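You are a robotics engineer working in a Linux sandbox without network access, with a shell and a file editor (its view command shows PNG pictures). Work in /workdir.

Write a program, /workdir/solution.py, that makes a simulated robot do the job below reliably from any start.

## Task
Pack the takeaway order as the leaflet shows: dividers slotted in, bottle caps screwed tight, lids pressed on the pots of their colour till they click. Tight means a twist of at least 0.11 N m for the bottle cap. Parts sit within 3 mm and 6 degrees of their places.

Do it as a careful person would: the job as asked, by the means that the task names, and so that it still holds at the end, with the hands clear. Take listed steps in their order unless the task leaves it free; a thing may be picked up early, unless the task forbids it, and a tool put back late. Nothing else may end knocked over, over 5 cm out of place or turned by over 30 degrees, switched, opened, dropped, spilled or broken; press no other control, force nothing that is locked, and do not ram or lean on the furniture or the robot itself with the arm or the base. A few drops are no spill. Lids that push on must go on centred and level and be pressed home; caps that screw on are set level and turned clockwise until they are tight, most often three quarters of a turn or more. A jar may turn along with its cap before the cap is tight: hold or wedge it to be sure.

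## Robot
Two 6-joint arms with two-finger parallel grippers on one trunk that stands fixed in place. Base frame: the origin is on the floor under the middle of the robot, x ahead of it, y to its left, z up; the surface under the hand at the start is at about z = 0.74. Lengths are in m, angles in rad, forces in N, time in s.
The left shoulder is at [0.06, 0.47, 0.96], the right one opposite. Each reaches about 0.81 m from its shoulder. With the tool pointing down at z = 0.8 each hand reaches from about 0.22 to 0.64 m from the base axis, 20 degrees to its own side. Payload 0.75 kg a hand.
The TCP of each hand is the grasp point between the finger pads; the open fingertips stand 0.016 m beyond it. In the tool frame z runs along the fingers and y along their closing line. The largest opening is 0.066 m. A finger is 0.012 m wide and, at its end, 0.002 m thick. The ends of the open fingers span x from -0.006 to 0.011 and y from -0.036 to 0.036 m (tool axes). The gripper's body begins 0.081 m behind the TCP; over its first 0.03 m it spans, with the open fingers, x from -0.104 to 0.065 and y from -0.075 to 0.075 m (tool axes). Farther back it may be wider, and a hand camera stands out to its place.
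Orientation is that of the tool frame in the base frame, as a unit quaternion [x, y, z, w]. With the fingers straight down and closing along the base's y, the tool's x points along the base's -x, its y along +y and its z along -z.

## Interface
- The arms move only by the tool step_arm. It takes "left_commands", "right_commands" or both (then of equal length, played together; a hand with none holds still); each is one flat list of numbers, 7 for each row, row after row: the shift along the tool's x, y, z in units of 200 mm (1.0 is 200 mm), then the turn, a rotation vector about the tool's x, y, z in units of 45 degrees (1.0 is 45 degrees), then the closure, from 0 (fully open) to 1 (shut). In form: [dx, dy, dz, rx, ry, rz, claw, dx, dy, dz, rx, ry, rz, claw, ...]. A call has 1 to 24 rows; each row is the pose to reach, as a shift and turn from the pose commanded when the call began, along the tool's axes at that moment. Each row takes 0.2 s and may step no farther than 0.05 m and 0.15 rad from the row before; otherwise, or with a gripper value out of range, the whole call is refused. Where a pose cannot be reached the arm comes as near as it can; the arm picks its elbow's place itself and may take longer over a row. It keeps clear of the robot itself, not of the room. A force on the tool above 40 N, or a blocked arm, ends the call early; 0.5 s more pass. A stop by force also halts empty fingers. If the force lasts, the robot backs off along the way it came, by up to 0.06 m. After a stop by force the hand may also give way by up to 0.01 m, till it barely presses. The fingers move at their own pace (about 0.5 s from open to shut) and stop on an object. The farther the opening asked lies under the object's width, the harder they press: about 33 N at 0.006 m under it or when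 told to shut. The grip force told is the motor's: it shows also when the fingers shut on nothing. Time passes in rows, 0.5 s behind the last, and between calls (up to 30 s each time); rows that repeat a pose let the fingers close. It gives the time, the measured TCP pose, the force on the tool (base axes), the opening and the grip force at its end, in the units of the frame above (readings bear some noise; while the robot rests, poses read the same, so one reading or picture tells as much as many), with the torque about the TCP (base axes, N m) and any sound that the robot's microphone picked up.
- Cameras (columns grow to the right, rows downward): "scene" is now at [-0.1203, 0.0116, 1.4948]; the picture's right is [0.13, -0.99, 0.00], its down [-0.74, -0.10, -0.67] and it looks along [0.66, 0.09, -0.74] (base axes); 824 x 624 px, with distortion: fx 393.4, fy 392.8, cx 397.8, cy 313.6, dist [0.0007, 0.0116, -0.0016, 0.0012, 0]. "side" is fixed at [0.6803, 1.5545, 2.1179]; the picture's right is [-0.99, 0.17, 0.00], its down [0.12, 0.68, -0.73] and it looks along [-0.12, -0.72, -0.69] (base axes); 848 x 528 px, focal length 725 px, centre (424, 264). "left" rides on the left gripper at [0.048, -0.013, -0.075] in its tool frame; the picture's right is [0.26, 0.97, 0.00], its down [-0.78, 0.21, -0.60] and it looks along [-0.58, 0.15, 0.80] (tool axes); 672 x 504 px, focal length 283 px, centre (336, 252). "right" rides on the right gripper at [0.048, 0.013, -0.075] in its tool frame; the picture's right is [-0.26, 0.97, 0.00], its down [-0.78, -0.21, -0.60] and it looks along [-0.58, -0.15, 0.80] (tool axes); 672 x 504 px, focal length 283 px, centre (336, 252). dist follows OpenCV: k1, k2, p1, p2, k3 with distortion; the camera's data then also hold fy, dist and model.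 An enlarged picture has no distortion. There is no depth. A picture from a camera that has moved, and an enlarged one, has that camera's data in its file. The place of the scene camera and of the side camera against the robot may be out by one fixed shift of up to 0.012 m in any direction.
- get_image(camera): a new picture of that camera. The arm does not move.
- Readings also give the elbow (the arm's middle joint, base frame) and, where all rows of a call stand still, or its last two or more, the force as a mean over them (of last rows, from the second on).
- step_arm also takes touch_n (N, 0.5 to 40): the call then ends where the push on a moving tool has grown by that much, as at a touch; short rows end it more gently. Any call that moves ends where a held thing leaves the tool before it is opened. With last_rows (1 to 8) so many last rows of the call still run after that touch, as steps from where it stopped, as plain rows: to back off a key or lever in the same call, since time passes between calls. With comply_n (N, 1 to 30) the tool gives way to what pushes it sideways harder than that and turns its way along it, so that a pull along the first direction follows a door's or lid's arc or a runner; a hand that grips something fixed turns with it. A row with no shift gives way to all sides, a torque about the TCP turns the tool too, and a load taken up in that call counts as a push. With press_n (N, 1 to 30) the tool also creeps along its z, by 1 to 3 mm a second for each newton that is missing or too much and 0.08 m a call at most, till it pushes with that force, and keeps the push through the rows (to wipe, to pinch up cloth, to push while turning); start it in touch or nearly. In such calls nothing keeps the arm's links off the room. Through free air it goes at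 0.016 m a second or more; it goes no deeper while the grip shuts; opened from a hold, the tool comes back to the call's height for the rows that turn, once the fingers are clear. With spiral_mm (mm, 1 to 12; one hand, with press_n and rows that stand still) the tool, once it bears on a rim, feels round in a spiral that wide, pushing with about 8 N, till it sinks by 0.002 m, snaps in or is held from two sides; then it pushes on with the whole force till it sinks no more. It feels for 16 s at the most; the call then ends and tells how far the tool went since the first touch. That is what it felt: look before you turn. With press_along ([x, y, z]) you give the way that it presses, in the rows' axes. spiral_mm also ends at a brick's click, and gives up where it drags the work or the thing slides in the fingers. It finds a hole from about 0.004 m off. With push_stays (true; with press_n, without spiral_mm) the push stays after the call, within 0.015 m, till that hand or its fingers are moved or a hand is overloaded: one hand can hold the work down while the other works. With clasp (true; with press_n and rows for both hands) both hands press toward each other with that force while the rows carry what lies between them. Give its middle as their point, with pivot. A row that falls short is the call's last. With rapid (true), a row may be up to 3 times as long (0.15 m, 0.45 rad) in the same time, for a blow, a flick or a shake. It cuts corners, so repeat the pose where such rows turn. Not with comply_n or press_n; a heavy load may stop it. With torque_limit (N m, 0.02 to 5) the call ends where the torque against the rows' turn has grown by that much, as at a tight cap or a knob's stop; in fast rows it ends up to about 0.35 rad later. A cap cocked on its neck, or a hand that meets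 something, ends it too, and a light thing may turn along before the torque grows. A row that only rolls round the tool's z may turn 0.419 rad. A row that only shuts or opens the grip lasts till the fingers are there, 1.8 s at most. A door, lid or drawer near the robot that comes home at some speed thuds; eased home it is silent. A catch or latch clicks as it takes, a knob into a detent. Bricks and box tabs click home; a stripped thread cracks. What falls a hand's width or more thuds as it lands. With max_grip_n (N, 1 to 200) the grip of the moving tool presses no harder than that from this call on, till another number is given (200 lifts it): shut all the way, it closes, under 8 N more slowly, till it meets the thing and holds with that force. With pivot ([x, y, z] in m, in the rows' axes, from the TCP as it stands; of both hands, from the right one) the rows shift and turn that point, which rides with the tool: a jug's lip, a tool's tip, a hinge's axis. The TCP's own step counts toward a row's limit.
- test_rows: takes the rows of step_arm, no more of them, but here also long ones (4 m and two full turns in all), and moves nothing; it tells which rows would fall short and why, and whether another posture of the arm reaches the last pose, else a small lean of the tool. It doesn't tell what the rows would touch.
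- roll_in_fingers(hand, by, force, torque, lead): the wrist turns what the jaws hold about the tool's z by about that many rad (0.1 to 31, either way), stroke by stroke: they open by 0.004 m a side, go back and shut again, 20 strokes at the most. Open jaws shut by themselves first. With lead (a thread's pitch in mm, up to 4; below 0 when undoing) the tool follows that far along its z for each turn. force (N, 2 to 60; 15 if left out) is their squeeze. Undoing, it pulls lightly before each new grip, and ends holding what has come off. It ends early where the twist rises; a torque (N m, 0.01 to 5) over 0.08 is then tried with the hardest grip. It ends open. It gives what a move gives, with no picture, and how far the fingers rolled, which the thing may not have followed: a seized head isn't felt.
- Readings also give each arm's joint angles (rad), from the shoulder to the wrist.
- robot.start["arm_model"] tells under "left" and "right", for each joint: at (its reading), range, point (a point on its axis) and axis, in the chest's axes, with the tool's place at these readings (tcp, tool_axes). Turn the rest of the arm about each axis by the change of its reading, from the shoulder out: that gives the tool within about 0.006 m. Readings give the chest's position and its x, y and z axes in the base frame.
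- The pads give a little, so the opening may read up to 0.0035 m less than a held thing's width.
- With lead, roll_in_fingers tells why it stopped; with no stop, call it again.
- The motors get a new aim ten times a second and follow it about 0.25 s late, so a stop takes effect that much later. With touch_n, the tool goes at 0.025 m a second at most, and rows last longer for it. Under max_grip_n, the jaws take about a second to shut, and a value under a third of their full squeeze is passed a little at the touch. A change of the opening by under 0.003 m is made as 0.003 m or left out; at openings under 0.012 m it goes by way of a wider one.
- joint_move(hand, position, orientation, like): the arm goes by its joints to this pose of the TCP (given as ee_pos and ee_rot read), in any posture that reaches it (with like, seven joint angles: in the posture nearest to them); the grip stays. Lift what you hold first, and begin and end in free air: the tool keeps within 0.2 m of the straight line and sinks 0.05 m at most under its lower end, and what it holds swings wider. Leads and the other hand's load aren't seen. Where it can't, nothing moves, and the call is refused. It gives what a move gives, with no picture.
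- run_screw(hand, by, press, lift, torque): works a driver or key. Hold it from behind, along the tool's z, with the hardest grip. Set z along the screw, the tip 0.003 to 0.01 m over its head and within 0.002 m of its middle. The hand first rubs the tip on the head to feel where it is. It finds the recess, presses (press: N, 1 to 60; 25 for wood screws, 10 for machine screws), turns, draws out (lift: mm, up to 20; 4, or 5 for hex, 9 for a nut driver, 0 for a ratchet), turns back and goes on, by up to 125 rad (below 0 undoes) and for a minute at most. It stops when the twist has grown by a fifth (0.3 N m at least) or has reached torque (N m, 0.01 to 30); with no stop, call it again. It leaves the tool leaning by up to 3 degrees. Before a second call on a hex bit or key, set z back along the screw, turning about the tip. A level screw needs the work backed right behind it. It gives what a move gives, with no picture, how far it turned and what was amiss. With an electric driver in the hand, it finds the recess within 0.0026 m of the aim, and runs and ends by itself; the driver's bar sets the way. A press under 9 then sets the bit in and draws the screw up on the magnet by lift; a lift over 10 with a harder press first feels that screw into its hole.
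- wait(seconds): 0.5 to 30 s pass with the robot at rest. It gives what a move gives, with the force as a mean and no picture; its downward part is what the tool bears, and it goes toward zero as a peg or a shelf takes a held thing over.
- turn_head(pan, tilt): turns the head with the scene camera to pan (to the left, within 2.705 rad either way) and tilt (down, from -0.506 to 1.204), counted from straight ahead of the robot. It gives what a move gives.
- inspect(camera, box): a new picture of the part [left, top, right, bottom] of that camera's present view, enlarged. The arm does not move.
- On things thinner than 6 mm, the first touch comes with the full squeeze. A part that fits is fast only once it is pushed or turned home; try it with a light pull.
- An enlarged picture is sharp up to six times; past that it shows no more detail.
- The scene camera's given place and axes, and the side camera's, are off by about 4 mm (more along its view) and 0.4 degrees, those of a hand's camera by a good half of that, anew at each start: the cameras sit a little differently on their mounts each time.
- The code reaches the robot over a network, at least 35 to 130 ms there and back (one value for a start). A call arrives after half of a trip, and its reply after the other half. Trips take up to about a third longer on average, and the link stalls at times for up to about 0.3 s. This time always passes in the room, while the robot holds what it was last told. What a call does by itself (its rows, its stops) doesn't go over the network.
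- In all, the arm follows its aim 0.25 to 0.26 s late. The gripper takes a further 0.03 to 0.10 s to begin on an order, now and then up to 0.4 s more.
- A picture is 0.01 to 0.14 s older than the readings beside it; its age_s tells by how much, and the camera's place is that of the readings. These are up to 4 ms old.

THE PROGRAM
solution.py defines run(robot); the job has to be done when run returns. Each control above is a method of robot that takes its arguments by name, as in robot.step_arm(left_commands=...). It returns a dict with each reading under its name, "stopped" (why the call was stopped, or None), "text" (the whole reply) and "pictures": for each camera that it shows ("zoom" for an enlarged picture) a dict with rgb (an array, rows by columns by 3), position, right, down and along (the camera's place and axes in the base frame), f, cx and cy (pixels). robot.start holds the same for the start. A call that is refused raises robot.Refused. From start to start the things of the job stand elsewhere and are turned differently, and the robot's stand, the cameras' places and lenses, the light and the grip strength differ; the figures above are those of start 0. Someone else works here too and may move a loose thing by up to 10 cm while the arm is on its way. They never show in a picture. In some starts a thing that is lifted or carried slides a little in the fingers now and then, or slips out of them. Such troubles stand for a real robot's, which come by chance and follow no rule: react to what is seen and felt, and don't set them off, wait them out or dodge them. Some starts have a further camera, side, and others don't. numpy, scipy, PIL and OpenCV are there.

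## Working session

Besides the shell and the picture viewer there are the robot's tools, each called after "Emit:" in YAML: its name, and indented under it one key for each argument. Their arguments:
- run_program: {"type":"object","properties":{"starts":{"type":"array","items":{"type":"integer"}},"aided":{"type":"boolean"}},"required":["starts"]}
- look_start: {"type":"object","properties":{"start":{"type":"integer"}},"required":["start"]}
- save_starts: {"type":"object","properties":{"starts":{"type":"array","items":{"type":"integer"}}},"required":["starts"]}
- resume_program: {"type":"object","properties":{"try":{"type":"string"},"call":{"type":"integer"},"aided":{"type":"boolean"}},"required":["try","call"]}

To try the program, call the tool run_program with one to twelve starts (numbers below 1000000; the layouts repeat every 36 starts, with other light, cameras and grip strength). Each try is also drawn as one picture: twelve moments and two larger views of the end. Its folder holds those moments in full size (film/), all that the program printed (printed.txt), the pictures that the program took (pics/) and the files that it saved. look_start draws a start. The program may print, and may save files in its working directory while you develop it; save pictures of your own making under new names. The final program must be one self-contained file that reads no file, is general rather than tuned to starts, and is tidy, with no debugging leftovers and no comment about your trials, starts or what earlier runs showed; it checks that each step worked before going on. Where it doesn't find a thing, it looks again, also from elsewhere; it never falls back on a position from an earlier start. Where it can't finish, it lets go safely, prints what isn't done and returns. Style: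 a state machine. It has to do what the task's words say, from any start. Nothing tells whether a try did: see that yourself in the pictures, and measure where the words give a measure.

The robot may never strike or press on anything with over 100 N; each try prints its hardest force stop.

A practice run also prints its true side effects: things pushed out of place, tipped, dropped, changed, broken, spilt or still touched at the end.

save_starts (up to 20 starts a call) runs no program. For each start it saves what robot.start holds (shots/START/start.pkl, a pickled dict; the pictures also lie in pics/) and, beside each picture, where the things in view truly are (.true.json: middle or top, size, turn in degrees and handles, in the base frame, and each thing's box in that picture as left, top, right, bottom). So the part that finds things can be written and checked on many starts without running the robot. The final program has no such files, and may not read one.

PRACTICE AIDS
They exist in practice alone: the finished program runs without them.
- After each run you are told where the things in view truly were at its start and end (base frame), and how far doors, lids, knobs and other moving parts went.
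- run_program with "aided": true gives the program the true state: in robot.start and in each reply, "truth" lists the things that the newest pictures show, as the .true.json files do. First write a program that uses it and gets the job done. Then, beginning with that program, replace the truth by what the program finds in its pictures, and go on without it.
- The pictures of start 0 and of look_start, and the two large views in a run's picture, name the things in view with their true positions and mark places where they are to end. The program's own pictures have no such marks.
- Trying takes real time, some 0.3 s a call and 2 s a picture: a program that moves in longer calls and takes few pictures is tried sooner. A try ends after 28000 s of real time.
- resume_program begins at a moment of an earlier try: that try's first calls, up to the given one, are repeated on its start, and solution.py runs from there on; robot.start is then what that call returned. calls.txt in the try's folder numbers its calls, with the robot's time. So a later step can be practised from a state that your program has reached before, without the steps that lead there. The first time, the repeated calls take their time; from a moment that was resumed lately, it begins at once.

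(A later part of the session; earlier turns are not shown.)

```bash
cd /workdir; cat src/70_planning.py src/75_order.py
```

```text
# ---------------------------------------------------------------------------------------------------- planning

PAD = np.array([3.6, 0, 14]) * MM       # middle of the fingertips' pads, in the tool's frame
FINGER_POINTS = np.concatenate([skin(FINGERTIP, 5 * MM), skin(KNUCKLE, 12 * MM)])
PALM_POINTS = np.concatenate([skin(part, 18 * MM) for part in PALM])
HEADINGS = np.arange(48) * np.pi / 24
FLIPS = np.array([0, np.pi])
CRUISE = TABLE + 0.13                   # above the tallest loose thing


@dataclass(eq=False)
class Grip:
    """How a kind of thing is held. Lengths are in millimetres."""
    width: float
    height: float               # of the fingertips above its foot
    force: float
    spare: float                # by how much the fingers are wider as they come
    slack: float                # and as they leave
    rise: float                 # from where they hold it to where they are clear of it, in metres
    play: np.ndarray = None     # standard deviations of its pose in its place
    gates: tuple = ()           # heights over its place at which it enters something, with tolerances along x and y
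    offsets: tuple = (0,)       # places along its length
    leans: tuple = (0, 8, -8, 15, -15, 22, -22, 29, -29, 36, -36, 43, 50, 57)     # degrees, along its length
    tilts: tuple = (0,)         # degrees, across it

    def __post_init__(self):
        lean, tilt, offset = (v.ravel() for v in np.meshgrid(self.leans, self.tilts, self.offsets))
        R = turn(0, tilt * DEG) @ pointing(0 * lean, lean * DEG)
        pads = np.c_[offset, 0 * offset, self.height + 2 * np.cos(lean * DEG) + 5 * np.abs(np.sin(lean * DEG))] * MM
        self.grasps = pose(R, pads - R @ PAD)       # the tool in the thing's frame
        self.awkward = (lean / 22) ** 2 + (tilt / 10) ** 2 + (offset / 30) ** 2

    def only(self, grasp):
        grip = replace(self)
        grip.grasps, grip.awkward = grasp[None], np.zeros(1)
        return grip


GRIPS = {
    'long divider': Grip(3, 22, 30, 18, 9, 0.04, sigmas(0.5, 1, 1, 0.3), ((31, 0.8, 3), (15, 3, 0.8)),
                         (0, 16, -16, 48, -48, 62, -62)),
    'short divider': Grip(3, 22, 30, 11, 9, 0.04, sigmas(0.5, 1, 2, 2), ((38, 0.8, 2), (19, 3, 0.8)),
                          (16, -16, 22, -22, 30, -30, 40, -40, 50, -50)),
    'toast': Grip(29, 52, 5, 24, 12, 0.05, sigmas(2.5, 0.7, 1.5, 1.5), ((38, 3, 1.5),), (0, 12, -12, 24, -24)),
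    'bottle': Grip(54, 62, 25, 12, 9, 0.07, sigmas(2, 0.5, 0.7, 1), ((38, 2, 2),)),
    'cap': Grip(36, 3, 20, 18, 10, 0.035, sigmas(0.4, 2, 2, 1), ((8, 0.8, 0.8),)),
    **{c + ' pot': Grip(51, 39, 12, 14, 7, 0.035, sigmas(2, 0.5, 0.7, 1), ((38, 3, 3),)) for c in SAUCES},
    **{c + ' lid': Grip(58.5, 2, 12, 7.5, 5, 0.03, sigmas(0.4, 2.5, 2, 1), ((7, 0.8, 0.8),)) for c in SAUCES},
}
BY_CAP = replace(GRIPS['bottle'], width=36, height=112, force=60, spare=18, slack=12, rise=0.035)
BY_LID = replace(GRIPS['red pot'], width=58.5, height=47, spare=7.5, slack=5, rise=0.03)
TIPPING = replace(GRIPS['toast'], spare=37, leans=(0, 12, -12, 24, -24), offsets=(0, 16, -16),
                  tilts=(12, -12, 18, -18, 24, -24, 30, -30, 36, -36, 42, -42))
TWIST = Grip(36, 4.5, 60, 18, 14, 0.035)
THUMB = Grip(0, 10, 10, 0, 0, 0.035)


def finger_points(opening):
    half = FINGER_POINTS + [0, opening / 2, 0]
    return np.concatenate([half, half * [1, -1, 1]])


def palm_points(arm):
    return np.concatenate([PALM_POINTS, carry(arm.camera.local, skin(LENS_HOUSING, 11 * MM))])


def clearance(poses, points, obstacles, far=0.03):
    """The least distance between some points, at each of their poses, and the obstacles; at most `far`."""
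    least = np.full(len(poses), far)
    middle = (points.min(0) + points.max(0)) / 2
    centres, radius = carry(poses, middle), norm(points - middle, axis=1).max()
    for body, M in obstacles:
        near = body.distance(carry(inv(M), centres), radius + far) < radius + far
        if near.any():
            distances = body.distance(carry(inv(M) @ poses[near], points), far)
            least[near] = np.minimum(least[near], distances.min(1))
    return least


def reach_cost(arm, tools, rise):
    """How awkward it is for an arm to hold the tool at each pose and to lift it from there; infinite if it can't."""
    q = arm.joints_for(tools)
    fine = arm.reaches(tools, 0.07) & arm.reaches(shift(z=rise) @ tools, 0.03)
    return np.where(fine, (np.maximum(1.0 - q[..., 2], 0) / 0.25) ** 2 + (q[..., 5] / 2.2) ** 2, np.inf)


def stance_cost(arm, tools, opening, obstacles, target, rise):
    """Like reach_cost, with what a narrow space around the hand adds. The fingers may come near the target."""
    cost = reach_cost(arm, tools, rise)
    fine = np.isfinite(cost)
    if fine.any():
        poses, palm, fingers = tools[fine], palm_points(arm), finger_points(opening)
        upper = np.concatenate([palm, fingers[fingers[:, 2] < -0.03]])
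        room = np.min([clearance(poses, fingers, obstacles, 0.012),
                       clearance(poses, palm, obstacles + [target], 0.016) - 4 * MM,
                       carry(poses, upper)[..., 2].min(1) - TABLE - 4 * MM], 0)
        cost[fine] += np.where(room > 1 * MM, (np.maximum(9 * MM - room, 0) / (2.5 * MM)) ** 2, np.inf)
    return cost


def stances(arm, thing, grip, M, opening, obstacles, rise):
    """The cost of each grasp of a thing that stands at M, for each way in which it may be turned."""
    tools = M @ spin(turns_of(thing))[None] @ grip.grasps[:, None]
    cost = stance_cost(arm, tools.reshape(-1, 4, 4), opening * MM, obstacles, (thing.shape.body, M), rise)
    return cost.reshape(len(grip.grasps), -1)


def turns_of(thing):
    return HEADINGS if thing.shape.round else FLIPS


def sweep(arm, a, b, count):
    """Poses from a to b, swung round the shoulder, that tip nothing which is upright at both ends."""
    centre, ends = arm.base.position, []
    for tool in (a, b):
        x, y, z = carry(tool, [0, 0, -HAND]) - centre
        bearing = np.arctan2(y, x)
        ends.append([bearing, np.hypot(x, y), z, bearing + wrap(heading_of(tool) - bearing)])
    t = np.linspace(0, 1, count)[:, None]
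    bearing, radius, z, heading = ((1 - t) * ends[0] + t * ends[1]).T
    first, last = (turn(2, -end[3]) @ tool[:3, :3] for end, tool in zip(ends, (a, b)))
    R = turn(2, heading) @ first @ Rotation.from_rotvec(t * Rotation.from_matrix(first.T @ last).as_rotvec()).as_matrix()
    wrist = centre + np.c_[radius * np.cos(bearing), radius * np.sin(bearing), z]
    return pose(R, wrist + HAND * R[..., 2])


def within_reach(arm, tools):
    """The poses, each drawn level towards the shoulder as far as the arm's length asks."""
    wrists = carry(tools, [0, 0, -HAND]) - arm.base.position
    share = np.sqrt(np.maximum(REACH ** 2 - wrists[:, 2] ** 2, 0)) / norm(wrists[:, :2], axis=1)
    return pose(p=wrists * [1, 1, 0] * np.minimum(share - 1, 0)[:, None]) @ tools


def find_path(arm, goal, load, obstacles):
    """A way across everything, from above the tool to above a goal. None if there is none."""
    start = arm.pose
    points = np.concatenate([finger_points(arm.opening)[::2], palm_points(arm), load])
    count = 3 + int(max(norm((goal - start)[:3, 3]) / 0.015, np.abs(arm.joints_for(goal) - arm.reading).max() / 0.06))
    across = sweep(arm, start, goal, count)
    inwards = arm.base.position - across[:, :3, 3]
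    inwards = inwards * [1, 1, 0] / norm(inwards[:, :2], axis=1)[:, None]
    along = np.linspace(0, 1, count)
    hump = np.clip(4 * np.minimum(along, 1 - along), 0, 1)
    away = np.min([norm((across - end)[:, :2, 3], axis=1) for end in (start, goal)], 0) > 0.07
    for margin, retreat in itertools.product((0.025, 0.015, 0.008, 0.004), (0.0, 0.04, 0.09, 0.16)):
        base = pose(p=retreat * hump[:, None] * inwards) @ across
        heights, floor = base[:, 2, 3], np.where(away, CRUISE, TABLE + margin)
        heights = heights + np.maximum(floor - carry(base, points)[..., 2].min(1), 0)
        for _ in range(30):
            path = within_reach(arm, shift(z=arch(heights) - base[:, 2, 3]) @ base)
            low = (clearance(path, points, obstacles) < margin) | (arm.joints_for(path)[:, 4] < JOINT_LOW[4] + 0.03)
            if not low.any():
                break
            heights = np.where(low, path[:, 2, 3] + 0.01, heights)
        if not low.any() and arm.reaches(path).all():
            return path
    return None


def arch(heights):
    """The lowest curve above the heights that never sags, held level for a little longer round each peak."""
    padded = np.pad(heights, 1, 'edge')
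    heights = np.max([padded[:-2], padded[1:-1], padded[2:]], 0)
    i, j, k = np.meshgrid(*[np.arange(len(heights))] * 3, indexing='ij', sparse=True)
    chords = heights[i] + (heights[j] - heights[i]) * (k - i) / np.maximum(j - i, 1)
    return np.where((i <= k) & (k <= j), chords, -np.inf).max((0, 1))


# ------------------------------------------------------------------------------------------------------- order

COLUMNS = (-65, 0, 65)
CAP_REST = 112.5 * MM           # of a loose cap's foot above the bottle's
CAP_SEAT = 108 * MM             # and of a tight one's
LID_REST = 45 * MM
RELAY_COST = 6.0
NEAR = 0.16                     # within which one thing may keep a hand off another
MOST_TRIES = 20                 # moves for one slot
OFFER = upright((0.36, 0, CRUISE + 0.01), np.pi / 2)        # where a divider goes from hand to hand
FAR_SIDE = Body(box((-400, 400), (-400, 0), (-200, 400)))


@dataclass(eq=False)
class Slot:
    """A place that the leaflet shows: in the carrier, or on the thing in the slot below."""
    kind: str
    place: np.ndarray
    below: 'Slot' = None
    thing: Thing = None
    fast: bool = False          # whether the cap is tight or the lid has clicked
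    turned: float = 0.0
    stops: int = 0              # turns in a row that the cap has resisted, or presses that the lid has
    nudges: int = 0
    tries: int = 0

    @property
    def in_carrier(self):
        return self.below.place @ self.place if self.below else self.place

    @property
    def miss(self):
        """How far, and by what angle, the thing is off its place."""
        middle, M = self.thing.shape.body.middle, inv(self.place) @ self.thing.local
        yaw = 0 if self.thing.shape.round else wrap(yaw_of(M), np.pi)
        return norm((carry(M, middle) - middle)[:2 if self.below else 3]), np.hypot(lean_of(M), yaw)

    @property
    def done(self):
        """The tolerance leaves a margin for what the cameras can't tell, and less of it after each correction."""
        if self.thing is None or self.below:
            return self.fast
        distance, angle = self.miss
        return distance < min(1.8 + 0.25 * self.nudges, 2.8) * MM and angle < 4.5 * DEG

    @property
    def askew(self):
        """Whether a loose cap or lid has to be set on again."""
        distance, angle = self.miss
        high = (self.thing.local - self.place)[2, 3] > 4 * MM
        return self.turned < np.pi and (distance > 2.5 * MM or angle > 6 * DEG or high or self.stops > 1)

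    @property
    def due(self):
        return not self.done and self.tries < MOST_TRIES and (self.below is None or self.below.thing is not None)

    @property
    def lack(self):
        fault = 'is not in' if self.thing is None else 'is not fast' if self.below else 'is off its place'
        return f'a {self.kind} {fault}'

    def fill(self, thing):
        self.thing, thing.slot, self.turned, self.stops = thing, self, 0.0, 0

    def fasten(self):
        """From now on the cap or lid is one with the thing below, which therefore stands right under it."""
        closure, vessel = self.thing, self.below.thing
        vessel.local = vessel.local @ shift(*closure.local[:2, 3])
        vessel.loosen(sigmas(1, 0, 0, 0))
        closure.reset(vessel, shift(z=CAP_SEAT if self.kind == 'cap' else LID_REST), np.zeros(6))
        self.fast = True

    def empty(self):
        self.thing.slot = None
        self.thing, self.fast = None, False


def leaflet_steps():
    """The leaflet's steps, each a list of slots that may be filled in any order."""
    def cell(kind, x, y, yaw=0):
        return Slot(kind, upright((x * MM, y * MM, FLOOR), yaw * DEG))

    bottles = [cell('bottle', x, 32.5) for x in COLUMNS]
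    pots = [cell(colour + ' pot', x, -32.5) for colour, x in zip(SAUCES, COLUMNS)]
    return [[cell('long divider', 0, 0)],
            [cell('short divider', x, 0, 90) for x in (-32.5, 32.5)],
            [cell('toast', x, 0, 90) for x in (-117, 117)],
            bottles,
            [Slot('cap', shift(z=CAP_REST), bottle) for bottle in bottles],
            pots,
            [Slot(colour + ' lid', shift(z=LID_REST), pot) for colour, pot in zip(SAUCES, pots)]]


class Purpose(Enum):
    BRING = auto()
    OFFER = auto()
    TIP = auto()
    NUDGE = auto()
    SCREW = auto()
    PRESS = auto()


@dataclass
class Move:
    """One arm takes one thing to a place, which is in the frame of `onto` or else on the table, or works on it."""
    cost: float
    thing: Thing = None
    arm: Arm = None
    grip: Grip = None
    grasp: np.ndarray = None    # the tool in the thing's frame
    pick_turn: float = 0.0      # of that frame about the thing's axis, where it stands
    set_turn: float = 0.0       # and where it is to go
    onto: Thing = None
    place: np.ndarray = None
    slot: Slot = None
    purpose: Purpose = Purpose.BRING
    span: float = 0.0           # by how much the hand can turn a cap

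    @property
    def source(self):
        return level(self.thing.pose) @ spin(self.pick_turn)

    @property
    def target(self):
        return level(self.place if self.onto is None else self.onto.pose @ self.place) @ spin(self.set_turn)


def cheapest(moves):
    return min(moves, key=lambda move: move.cost, default=Move(np.inf))


def join(arm, thing, grip, picking, setting):
    """The cheapest move, from the costs of each grasp and turn at its two ends."""
    cost, turns = grip.awkward + picking.min(1) + setting.min(1), turns_of(thing)
    k = cost.argmin()
    return Move(cost[k], thing, arm, grip, grip.grasps[k], turns[picking[k].argmin()], turns[setting[k].argmin()])


def least(leg):
    """A leg is an arm, a grip and the costs of its stances at one end of a move."""
    _, grip, costs = leg
    return (grip.awkward + costs.min(1)).min()


def detour(thing, legs, stances_there, place):
    """The first of some moves that meet at a place, with the cost of all."""
    moves = [join(arm, thing, grip, other, there) for (arm, grip, other), there in zip(legs, stances_there)]
    return replace(moves[0], cost=RELAY_COST + sum(move.cost for move in moves), place=place)


def meeting(arm, thing, grip, M, border):
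    """Stances at a thing that both hands hold; each hand keeps to its own side of a border in y."""
    wall = FAR_SIDE, upright([M[0, 3], border, M[2, 3]], FLIPS[int(arm.side < 0)])
    return stances(arm, thing, grip, M, grip.width + grip.spare, [wall], grip.rise)


class Planner:
    """Chooses moves from what the world holds, or would hold if some things were absent and other bodies had come.

    With some whim, it doesn't always choose the same.
    """

    def __init__(self, world, whim=0.0, absent=(), coming=()):
        self.world, self.whim, self.absent, self.coming = world, whim, absent, list(coming)
        self.holder = next((arm for arm in world.arms if arm.held), None)
        self.holding = self.holder and GRIPS[self.holder.held.kind].only(inv(self.holder.held.local))
        self.picking = functools.cache(self.picking)

    def obstacles(self, thing):
        return self.world.obstacles(thing, *self.absent) + self.coming

    def picking(self, arm, thing, grip):
        if arm is self.holder or self.holder and norm(thing.position - OFFER[:3, 3]) > 0.03:
            return np.full((len(grip.grasps), 1), 0 if arm is self.holder else np.inf)
        if self.holder:
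            hand = carry(self.holder.pose, np.concatenate([finger_points(self.holder.opening), palm_points(self.holder)]))
            cost = meeting(arm, thing, grip, level(thing.pose), arm.side * ((arm.side * hand[:, 1]).max() + 4 * MM))
        else:
            opening = grip.width + (grip.slack if thing.slot and not thing.slot.below else grip.spare)
            cost = stances(arm, thing, grip, level(thing.pose), opening, self.obstacles(thing), grip.rise)
        return cost + self.whim * self.world.rng.random(cost.shape)

    def first_leg(self, arm, thing):
        grip = self.holding if arm is self.holder else GRIPS[thing.kind]
        return arm, grip, self.picking(arm, thing, grip)

    def setting(self, thing, M, arm, grip):
        return stances(arm, thing, grip, level(M), grip.width + grip.slack, self.obstacles(thing), 0.05)

    def effort(self, thing):
        return min(least(self.first_leg(arm, thing)) for arm in self.world.arms)

    def loose_things(self):
        return [thing for thing in self.world.things[3:] if thing.known and thing.parent is None]

    def free_things(self, kind):
        if self.holder:
            return [self.holder.held]
        return [thing for thing in self.world.things if thing.kind == kind and thing.known and not thing.slot]

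    def next_move(self, slot):
        onto = slot.below.thing if slot.below else self.world.carrier
        if slot.thing is None or self.holder:
            move = self.fill(slot, onto.pose @ slot.place)
            if move.cost > 4 * RELAY_COST and not self.holder:
                move = cheapest([move, self.clear(slot, onto.pose @ slot.place)])
            if move.place is not None:
                return move
        elif slot.below is None or slot.askew:
            closed = self.world.closures(slot.thing)
            grip = GRIPS[slot.kind] if not closed else BY_CAP if slot.kind == 'bottle' else BY_LID
            move = replace(self.on_the_spot(slot.thing, grip), purpose=Purpose.BRING if slot.below else Purpose.NUDGE)
        elif slot.kind == 'cap':
            move = cheapest(self.stroke(arm, slot.thing) for arm in self.world.arms)
        else:
            move = replace(self.on_the_spot(slot.thing, THUMB), purpose=Purpose.PRESS)
        if slot.thing and move.thing and not self.holder:
            turned = yaw_of(move.source) - yaw_of(onto.pose @ slot.place)
            move.set_turn = turned if slot.thing.shape.round else np.pi * np.round(turned / np.pi)
        return replace(move, onto=onto, place=slot.place, slot=slot)

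    def on_the_spot(self, thing, grip):
        pickings = {arm: self.picking(arm, thing, grip) for arm in self.world.arms}
        return cheapest(join(arm, thing, grip, cost, cost) for arm, cost in pickings.items())

    def stroke(self, arm, cap):
        """The grasp from which an arm can turn a cap far clockwise with little effort."""
        cost, count = self.picking(arm, cap, TWIST), len(HEADINGS)
        along = cost[:, (np.arange(count)[:, None] - np.arange(count)) % count]
        steps = np.arange(count)
        effort = np.cumsum(np.where(along < 12, along, np.inf), -1) / (steps + 1) + TWIST.awkward[:, None, None]
        effort = np.where(steps >= 4, 0.5 * effort + count / np.maximum(steps, 1), np.inf)
        k, first, length = np.unravel_index(effort.argmin(), effort.shape)
        return Move(effort.min(), cap, arm, TWIST, TWIST.grasps[k], HEADINGS[first], purpose=Purpose.SCREW,
                    span=HEADINGS[length])

    def fill(self, slot, M):
        """The best first move towards filling a slot, whose pose is M."""
        things = self.free_things(slot.kind)
        setting = functools.cache(lambda arm, grip: self.setting(things[0], M, arm, grip))
        best = cheapest(join(arm, thing, grip, picking, setting(arm, grip)) for thing in things
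                        for arm, grip, picking in [self.first_leg(arm, thing) for arm in self.world.arms])
        if things and best.cost > RELAY_COST + 4:
            last_legs = [(arm, GRIPS[slot.kind], setting(arm, GRIPS[slot.kind])) for arm in self.world.arms]
            pass_on = self.offer if 'divider' in slot.kind else self.relay
            best = cheapest([best] + [pass_on(thing, last_legs) for thing in things])
        if np.isinf(best.cost) and slot.kind == 'toast' and not self.holder:
            best = cheapest(replace(self.on_the_spot(thing, TIPPING), purpose=Purpose.TIP, place=thing.pose)
                            for thing in things)
        return best

    def offer(self, thing, last_legs):
        """A move that holds the thing out to the other hand."""
        ways = zip([self.first_leg(arm, thing) for arm in self.world.arms], last_legs[::-1])
        moves = [detour(thing, legs, [meeting(arm, thing, grip, OFFER, border) for arm, grip, _ in legs], OFFER)
                 for legs in ways for border in np.array([-40, -25, -10, 0, 10, 25, 40]) * MM]
        return replace(cheapest(moves), purpose=Purpose.OFFER)

    def clear(self, slot, M):
        """A move that takes away a neighbour which keeps the hands off a slot or off what it needs."""
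        places = np.array([M[:3, 3]] + [thing.position for thing in self.free_things(slot.kind)])
        moves = []
        for thing in self.loose_things():
            if thing.kind != slot.kind and norm(places - thing.position, axis=1).min() < NEAR:
                rest = Planner(self.world, absent=[thing]).fill(slot, M).cost
                if rest < 3 * RELAY_COST:
                    move = self.relay(thing, shunned=places)
                    moves.append(replace(move, cost=move.cost + rest))
        return cheapest(moves)

    def rescue(self, steps):
        """A move that takes a thing away from where the filled carrier would keep the hands off it, if there is one."""
        absent, coming, carrier = [], [], self.world.carrier.pose
        for step in steps:
            coming += [(SHAPES[slot.kind].body, carrier @ slot.in_carrier) for slot in step if not slot.thing]
            things = [thing for thing in self.loose_things() if any(thing.kind == slot.kind for slot in step)]
            for thing in things:
                later = Planner(self.world, 0.0, absent, coming).effort(thing)
                if later > 2 * RELAY_COST and later > self.effort(thing) + 2 * RELAY_COST:
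                    move = self.relay(thing, shunned=[M[:3, 3] for _, M in coming])
                    if move.cost < min(later, 5 * RELAY_COST):
                        return move
            absent += things
        return None

    def relay(self, thing, last_legs=(), shunned=()):
        """A move to a free spot on the table, from which another grasp can take the thing on."""
        first_legs = [self.first_leg(arm, thing) for arm in self.world.arms]
        legs = [min(choice, key=least) for choice in (first_legs, last_legs) if choice]
        spots, obstacles = self.free_spots(thing), self.obstacles(thing)
        crowding = 3 - clearance(spots, thing.shape.skin, obstacles) / 0.01
        for place in shunned:
            crowding = crowding + np.maximum(NEAR - norm(spots[:, :2, 3] - place[:2], axis=1), 0) / 0.01
        turned = spots[:, None, None] @ spin(HEADINGS[::4] if thing.shape.round else FLIPS)[:, None]
        bound = crowding + sum((reach_cost(arm, turned @ grip.grasps, 0.05).min(1) + grip.awkward + other.min(1)).min(1)
                               for arm, grip, other in legs)
        best = Move(np.inf)
        for k in np.argsort(bound)[:20]:
            if bound[k] + RELAY_COST < best.cost:
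                there = [stances(arm, thing, grip, spots[k], grip.width + grip.spare, obstacles, grip.rise)
                         for arm, grip, _ in legs]
                move = detour(thing, legs, there, spots[k])
                best = cheapest([best, replace(move, cost=move.cost + crowding[k])])
        return best

    def free_spots(self, thing):
        """Poses on the table with room round them."""
        x, y = np.meshgrid(*[np.arange(a, b, 0.02) for a, b in zip(TABLE_LOW, TABLE_HIGH)])
        yaws = np.zeros(1) if thing.shape.round else np.arange(6) * np.pi / 6
        spots = upright(np.c_[x.ravel(), y.ravel(), np.full(x.size, TABLE)][:, None], yaws).reshape(-1, 4, 4)
        spots = spots[self.world.on_table(carry(spots, thing.shape.body.corners * [0.6, 1, 1])).all(1)]
        return spots[clearance(spots, thing.shape.skin, self.obstacles(thing)) > 0.01]
```

```bash
cd /workdir; cat src/60_world.py src/50_belief.py
```

```text
# ------------------------------------------------------------------------------------------------------- world

INVENTORY = (['carrier', 'leaflet', 'rack', 'long divider'] + 2 * ['short divider'] + 3 * ['bottle']
             + [c + part for part in (' pot', ' lid') for c in SAUCES] + 2 * ['toast'] + 3 * ['cap'])
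ON_TABLE = sigmas(7, 0.4, 0.3, 6)
FLAT = np.array([1, 1, 0, 0, 0, 1])                 # the ways in which a standing thing can move
SLIDE = np.array([5, 0.3, 4, 10, 90, 10]) * MM      # of a thing in the fingers
SHOVE = sigmas(3, 1.5, 1.5, 2)                      # of one that has been touched
RACK_SLOTS = [shift(0, y, 7 * MM) for y in (0.04, 0.0, -0.04)]
YAWS = {'leaflet': (-24, 25, 4), 'rack': (-180, 180, 9)}        # at which these are looked for, in degrees
TABLE_LOW, TABLE_HIGH = np.array([0.17, -0.62]), np.array([0.86, 0.85])


def given_pose(picture):
    u, _, v = np.linalg.svd(np.stack([picture['right'], picture['down'], picture['along']], 1))
    return pose(u @ v, picture['position'])


def on_the_table(M):
    return upright([*M[:2, 3], TABLE], yaw_of(M))


class World:
    """What is known of the robot and the things, and the looking that keeps it up to date."""

    def __init__(self, robot):
        self.robot = robot
        self.rng = np.random.default_rng(0)
        self.belief = Filter()
        self.arms = [Arm(self, name) for name in SIDES]
        pictures = robot.start['pictures']
        self.scene = Camera(self.belief, 'scene', given_pose(pictures['scene']), sigmas(8, 10, 0.5, 0.5))
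        self.cameras = [self.scene] + [arm.camera for arm in self.arms]
        for camera in self.cameras:
            camera.lens = View(pictures[camera.name], np.ones(3))
            camera.lens.rgb = None
            camera.grey = np.full(3, 128.0)
        self.things = [Thing(self.belief, kind) for kind in INVENTORY]
        self.carrier, self.leaflet, self.rack = self.things[:3]
        self.leaflet.local = spin(-np.pi / 2)
        for divider, slot in zip(self.things[3:6], RACK_SLOTS):
            divider.reset(self.rack, slot, sigmas(1, 0.4, 1, 0.5))
            divider.found = True
        self.table = np.array([[0.29, -0.25], [0.29, 0.25]])
        self.sounds = ''
        self.read(robot.start)

    def read(self, reply):
        self.sounds += reply.get('heard', '')
        for arm in self.arms:
            arm.read(reply)

    def photograph(self, camera, around=None):
        """A new picture, enlarged to the part that shows some points if they are given."""
        if around is None:
            reply = self.robot.get_image(camera=camera.name)
        else:
            lens = camera.lens
            pixels = lens.project(carry(inv(camera.pose), around))
            low, high = np.clip(pixels.min(0), 0, lens.size), np.clip(pixels.max(0), 0, lens.size)
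            size = lens.size * np.clip(((high - low + 12) / lens.size).max(), 1 / 5, 0.98)
            low = np.clip((low + high - size) / 2, 0, lens.size - size)
            reply = self.robot.inspect(camera=camera.name, box=[int(round(v)) for v in (*low, *(low + size))])
        self.sounds += reply.get('heard', '')
        return reply['pictures'][camera.name if around is None else 'zoom']

    def bodies(self, camera):
        """Everything that may stand in the way of a view: body, pose and the thing that it is, if any."""
        robot = [(PLATFORM, np.eye(4))] + [(body, M) for arm in self.arms for body, M in arm.bodies()
                                           if body is not arm.palm or camera is not arm.camera]
        return [(*part, None) for part in robot] + [(t.shape.body, t.pose, t) for t in self.things if t.known]

    def obstacles(self, *but):
        standing = [t for t in self.things if t.known and not t.carried_by
                    and not any(t is other or t.rides_on(other) for other in but)]
        return [(PLATFORM, np.eye(4))] + [(t.shape.body, t.pose) for t in standing]

    def on_table(self, points):
        """Whether points lie over that part of the table which is spanned by the things that have stood on it."""
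        feet = [carry(t.pose, t.shape.body.corners)[:, :2] for t in self.things if t.known and t.parent is None]
        feet = np.concatenate(feet + [self.table])
        hull = ConvexHull(feet)
        self.table = feet[hull.vertices]
        return np.all(points[..., :2] @ hull.equations[:, :2].T + hull.equations[:, 2] < 0, -1)

    def member(self, camera, thing, company, bodies):
        """A thing as one of a company that moves with its first, and the bodies that may hide it or blend with it."""
        C, M, shape = camera.pose, thing.pose, thing.shape
        ray = carry(M, shape.body.middle) - C[:3, 3]
        wide = np.arcsin(min(1, (shape.body.radius + 0.03) / norm(ray)))
        screens = []
        for body, B, other in bodies:
            towards = carry(B, body.middle) - C[:3, 3]
            apart = np.arccos(np.clip(ray @ towards / norm(ray) / norm(towards), -1, 1))
            near = norm(towards) < body.radius or apart < wide + np.arcsin(body.radius / norm(towards))
            if near and other is not thing:
                alike = other is not None and other.shape.colour in ALIKE[shape.colour]
                screens.append((body, inv(B) @ C, alike, inv(B) @ M if other in company else None))
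        return shape, inv(company[0].pose) @ M, screens

    def group(self, camera, company):
        bodies = self.bodies(camera)
        return [self.member(camera, thing, company, bodies) for thing in company]

    def riders(self, thing):
        return [other for other in self.things if other.rides_on(thing)]

    def closures(self, thing):
        return [other for other in self.things if other.parent is thing and other.fast]

    def top(self, thing):
        """The height of a thing with what rides on it."""
        return max(carry(inv(thing.pose) @ t.pose, t.shape.body.high)[2] for t in [thing, *self.riders(thing)])

    def missing(self):
        return [thing for thing in self.things if not thing.known]

    def fit(self, view, camera, thing, riders=(), jump=np.zeros(6)):
        group = self.group(camera, [thing, *riders])
        return fit_group(view, group, inv(camera.pose) @ thing.pose, thing.doubt(camera) + np.diag(jump ** 2), self.rng)

    def table_grey(self, camera, picture):
        view, C = View(picture, np.full(3, 128.0)), camera.pose
        pixels = np.stack(np.meshgrid(*[np.arange(8, n - 8, 12) for n in view.size]), -1).reshape(-1, 2)
        rays = np.c_[(pixels - view.centre) / view.f, np.ones(len(pixels))] @ C[:3, :3].T
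        spots = C[:2, 3] + rays[:, :2] * (TABLE - C[2, 3]) / np.minimum(rays[:, 2:], -1e-3)
        free = ~view.covered([(body, inv(C) @ B) for body, B, *_ in self.bodies(camera)], 6)[pixels[:, 1], pixels[:, 0]]
        colours = view.rgb[pixels[:, 1], pixels[:, 0]]
        tint = np.abs(colours / (colours.mean(1, keepdims=True) + 1) - camera.grey / camera.grey.mean()).max(1)
        bare = free & (tint < 0.14) & np.all((spots > [0.27, -0.4]) & (spots < [0.8, 0.62]), 1)
        if bare.sum() > 40:
            camera.grey = np.median(colours[bare], 0)
        return camera.grey

    def absorb(self, A, fit, floor):
        self.belief.update(A, *fit.damped(floor))

    def measure(self, view, camera, thing):
        """Fits a thing near where it is expected, or else a little farther off. Only a good fit counts."""
        closures, held = self.closures(thing), isinstance(thing.parent, Arm)
        blur = (0.15 + 400 / view.f) * norm(thing.position - camera.position)
        floor = thing.shape.vagueness * sigmas(0.15 + 0.8 * blur, 0.3 + 0.8 * blur, 0.25, 0.1)
        fit = self.fit(view, camera, thing, closures, SLIDE * held)
        if fit and held:
            doubt = thing.doubt(camera)
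            if fit.good and fit.evidence(floor, doubt + np.diag(SLIDE ** 2)) > fit.evidence(floor, doubt) + 2:
                thing.loosen(SLIDE)
        elif fit and fit.share < 0.65 and fit.expected >= 35:
            jump = SHOVE * (1 if thing.parent else FLAT)
            wide = self.fit(view, camera, thing, closures, jump)
            if wide and wide.beats(fit):
                fit = wide
                thing.loosen(jump)
        if fit and fit.good:
            self.absorb(thing.sensitivity_from(camera), fit, floor)
        for member in (thing, *closures):
            member.fit = fit

    def gone(self, thing):
        """Whether the latest picture lacks most edges of a thing and of what rides on it."""
        fits = [t.fit for t in [thing, *self.riders(thing)] if t.fit and not t.fast]
        expected = sum(fit.expected for fit in fits)
        return expected >= 30 and sum(fit.matched for fit in fits) < 0.35 * expected

    def lose(self, thing):
        """Gives a thing up as missing from wherever it was."""
        if thing.slot:
            thing.slot.empty()
        thing.attach(None)
        thing.found = False

    def measure_fingers(self, view, arm):
        for s, shape in FINGER_SHAPES.items():
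            M = inv(arm.camera.local) @ shift(y=s * arm.opening / 2)
            A = np.zeros((6, len(self.belief.cov)))
            A[:, arm.camera.span] = -adjoint(inv(M))
            fit = fit_group(view, [(shape, np.eye(4), [])], M, A @ self.belief.cov @ A.T, self.rng)
            if fit and fit.good:
                self.absorb(A, fit, sigmas(0.15, 0.2, 0.15, 0.15))

    def lock(self, view, arm, things):
        """Roughly finds a hand camera's pose from all standing things at once, so that no single one misleads it."""
        camera, anchor = arm.camera, things[0]
        group, M = self.group(camera, things), inv(camera.pose) @ anchor.pose
        fit = fit_group(view, group, M, anchor.doubt(camera), self.rng)
        if fit and fit.share < 0.55:
            kept = self.belief.cov.copy()
            self.belief.loosen(arm.drift, 2 * JOINT_DRIFT)
            wide = fit_group(view, group, M, anchor.doubt(camera), self.rng)
            if wide.share > fit.share + 0.15:
                fit = wide
            else:
                self.belief.cov = kept
        if fit and fit.share > 0.4:
            self.absorb(anchor.sensitivity_from(camera), fit, sigmas(1.5, 1.5, 0.4, 0.4))
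        return fit is None or fit.share > 0.4 or Edges(view, group, M).spread(anchor.doubt(camera)) < 2.5

    def look(self, camera, around=None):
        """Takes a picture, brings every thing in it up to date and searches it for those that are missing."""
        picture = self.photograph(camera, around)
        view = View(picture, self.table_grey(camera, picture))
        arm = camera.parent
        if arm and around is None and not arm.held:
            self.measure_fingers(view, arm)
        for thing in self.things:
            thing.fit = None
        known = [t for t in self.things if t.known and t is not self.leaflet]
        standing = [t for t in known if not t.carried_by]
        if arm and standing and not self.lock(view, arm, standing):
            return view
        for thing in known:
            if not thing.fast:
                self.measure(view, camera, thing)
        for thing in known:
            if thing.parent is None and self.gone(thing):
                self.lose(thing)
        for thing in self.things:
            if not thing.found:
                self.search(view, camera, thing)
        return view

    def search(self, view, camera, thing):
        """Tries its last place and the likeliest few others on the table for a missing thing and what rides on it."""
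        to_camera, riders = inv(camera.pose), self.riders(thing)
        coloured = [thing] + [rider for rider in riders if rider.shape.colour != 'board']
        probes = np.concatenate([carry(inv(thing.pose) @ t.pose, t.shape.probes) for t in coloured])
        scale = view.f / norm(carry(to_camera, [0.45, camera.position[1], TABLE]))
        verdict = np.int8(np.any([view.shows(colour, scale) for colour in {t.shape.colour for t in coloured}], 0))
        verdict[(verdict == 0) & (view.shows('table', scale) if riders else True)] = -1
        verdict[view.covered([(body, to_camera @ B) for body, B, *_ in self.bodies(camera)], 2)] = 0
        match = functools.partial(colour_match, view, probes, thing.shape.halo, verdict=verdict)
        tried = [on_the_table(thing.pose)]
        for M in self.proposals(view, to_camera, thing, verdict, match):
            if all(norm((M - other)[:3, 3]) > 0.02 or abs(wrap(yaw_of(M) - yaw_of(other))) > 0.3 for other in tried):
                tried.append(M)
            if len(tried) > (10 if thing is self.rack else 5):
                break
        thing.found, best = True, None
        for M in tried:
            thing.reset(None, M, ON_TABLE)
            fit = self.fit(view, camera, thing, riders)
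            if fit and fit.good and fit.matched >= 20 and (best is None or fit.merit > best[0]):
                speaks_for, against = match(to_camera @ M @ from_twist(fit.twist))
                if against < 0.3 * speaks_for:
                    best = fit.merit, M @ from_twist(fit.twist)
            if best and best[0] > 0.75 and not riders:
                break
        thing.found = best is not None
        thing.reset(None, on_the_table(best[1]) if best else tried[0], ON_TABLE)
        if best:
            thing.fit = self.fit(view, camera, thing, riders)
            if thing.fit and thing is not self.leaflet:
                thing.loosen(sigmas(50, 0, 0, 0))
                self.absorb(thing.sensitivity_from(camera), thing.fit, sigmas(0.8, 0.8, 0.4, 0.3))

    def proposals(self, view, to_camera, thing, verdict, match):
        """Poses on the table at which the picture has a thing's colour, the likeliest first."""
        shape = thing.shape
        step = np.clip(shape.body.radius / 8, 5 * MM, 10 * MM)
        x, y = np.meshgrid(*[np.arange(a, b, step) for a, b in zip(TABLE_LOW, TABLE_HIGH)])
        spots = np.c_[x.ravel(), y.ravel(), np.full(x.size, TABLE)]
        facing = yaw_of(thing.pose)
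        seen = carry(to_camera, spots + turn(2, facing) @ shape.probes.mean(0))
        size = int(np.clip(view.f * shape.size[:2].min() / 2 / np.median(norm(seen, axis=1)), 3, 99))
        density = cv2.blur(np.float32(verdict > 0), (size, size))
        spots = spots[view.look_up(density, seen) > 0.2]
        for other in self.things:
            if other.known:
                spots = spots[other.shape.body.distance(carry(inv(other.pose), spots + [0, 0, 2 * MM])) > 0.01]
        yaws = facing + np.arange(*YAWS.get(thing.kind, (1,) if shape.round else (-90, 90, 9))) * DEG
        poses = upright(spots[:, None], yaws).reshape(-1, 4, 4)
        merit = []
        for part in np.array_split(poses, 1 + len(poses) // 4000):
            speaks_for, against = match(to_camera @ part)
            merit.append(np.where((speaks_for > 0.3) & (against < 0.5 * speaks_for), speaks_for - against, 0))
        merit = np.concatenate(merit)
        order = np.argsort(-merit)[:1500]
        return poses[order[merit[order] > 0]]


# ------------------------------------------------------------------------------------------------------ belief

def sigmas(across, up, tilt, yaw):
    """Standard deviations of a twist, from millimetres and degrees."""
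    return np.array([across * MM, across * MM, up * MM, tilt * DEG, tilt * DEG, yaw * DEG])


class Filter:
    """Error-state Kalman filter over blocks of six values."""

    def __init__(self):
        self.cov = np.zeros((0, 0))
        self.blocks = []

    def add(self, block, sigma):
        block.span = slice(len(self.cov), len(self.cov) + 6)
        self.blocks.append(block)
        self.cov = np.pad(self.cov, (0, 6))
        self.loosen(block, sigma)

    def loosen(self, block, sigma, keep=1.0):
        """Adds uncertainty to a block, of which only the share `keep` is remembered."""
        self.cov[block.span] *= keep
        self.cov[:, block.span] *= keep
        self.cov[block.span, block.span] += np.diag(np.square(sigma))

    def update(self, A, weight, pull):
        cross = self.cov @ A.T
        gain = cross @ inv(np.eye(6) + weight @ A @ cross)
        self.cov -= gain @ weight @ cross.T
        self.cov = (self.cov + self.cov.T) / 2
        change = gain @ pull
        for block in self.blocks:
            block.nudge(change[block.span])


class JointError:
    """By how much an arm's joints truly stand beyond their readings."""

    def __init__(self, belief, sigma):
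        self.value = np.zeros(6)
        belief.add(self, sigma)

    def nudge(self, change):
        self.value = self.value + change


class Frame:
    """An uncertain pose, in the base frame or in that of a parent that carries it."""

    def __init__(self, belief, local, sigma, parent=None):
        self.belief, self.local, self.parent = belief, local, parent
        belief.add(self, sigma)

    def nudge(self, change):
        self.local = self.local @ from_twist(change)

    @property
    def pose(self):
        return self.local if self.parent is None else self.parent.pose @ self.local

    @property
    def position(self):
        return self.pose[:3, 3]

    def sensitivity(self):
        """How the filter's values move this frame, as twists in the base frame."""
        J = np.zeros((6, len(self.belief.cov))) if self.parent is None else self.parent.sensitivity()
        J[:, self.span] = adjoint(self.pose)
        return J

    def sensitivity_from(self, other):
        """How they move it against another frame, as twists in its own frame."""
        return adjoint(inv(self.pose)) @ (self.sensitivity() - (0 if other is None else other.sensitivity()))

    def doubt(self, other):
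        A = self.sensitivity_from(other)
        return A @ self.belief.cov @ A.T

    def attach(self, parent):
        """Hands the frame over to another parent without moving it."""
        A, cov = self.sensitivity_from(parent), self.belief.cov
        cov[self.span] = A @ cov
        cov[:, self.span] = cov @ A.T
        self.local, self.parent = (self.pose if parent is None else inv(parent.pose) @ self.pose), parent

    def reset(self, parent, local, sigma):
        self.parent, self.local = parent, local
        self.belief.loosen(self, sigma, 0.0)

    def loosen(self, sigma):
        self.belief.loosen(self, sigma)

    @property
    def carried_by(self):
        return self.parent.carried_by if isinstance(self.parent, Frame) else self.parent


class Thing(Frame):
    def __init__(self, belief, kind):
        super().__init__(belief, np.eye(4), sigmas(1, 1, 1, 1))
        self.kind, self.shape = kind, SHAPES[kind]
        self.found = False          # whether its pose on its parent can be trusted
        self.slot = None            # its place in the carrier, once it is there
        self.origin = None          # its parent and its pose on that before it was last picked up
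        self.fit = None             # how it showed in the latest picture that should have shown it

    @property
    def known(self):
        return self.found and (not isinstance(self.parent, Thing) or self.parent.known)

    @property
    def fast(self):
        """Whether it is a cap or a lid that has become one with the thing below."""
        return self.slot is not None and self.slot.fast

    @property
    def root(self):
        return self.parent.root if isinstance(self.parent, Thing) else self

    def rides_on(self, other):
        return self.parent is other or isinstance(self.parent, Thing) and self.parent.rides_on(other)


class Camera(Frame):
    def __init__(self, belief, name, local, sigma, parent=None):
        super().__init__(belief, local, sigma, parent)
        self.name = name
        self.lens = self.grey = None
```

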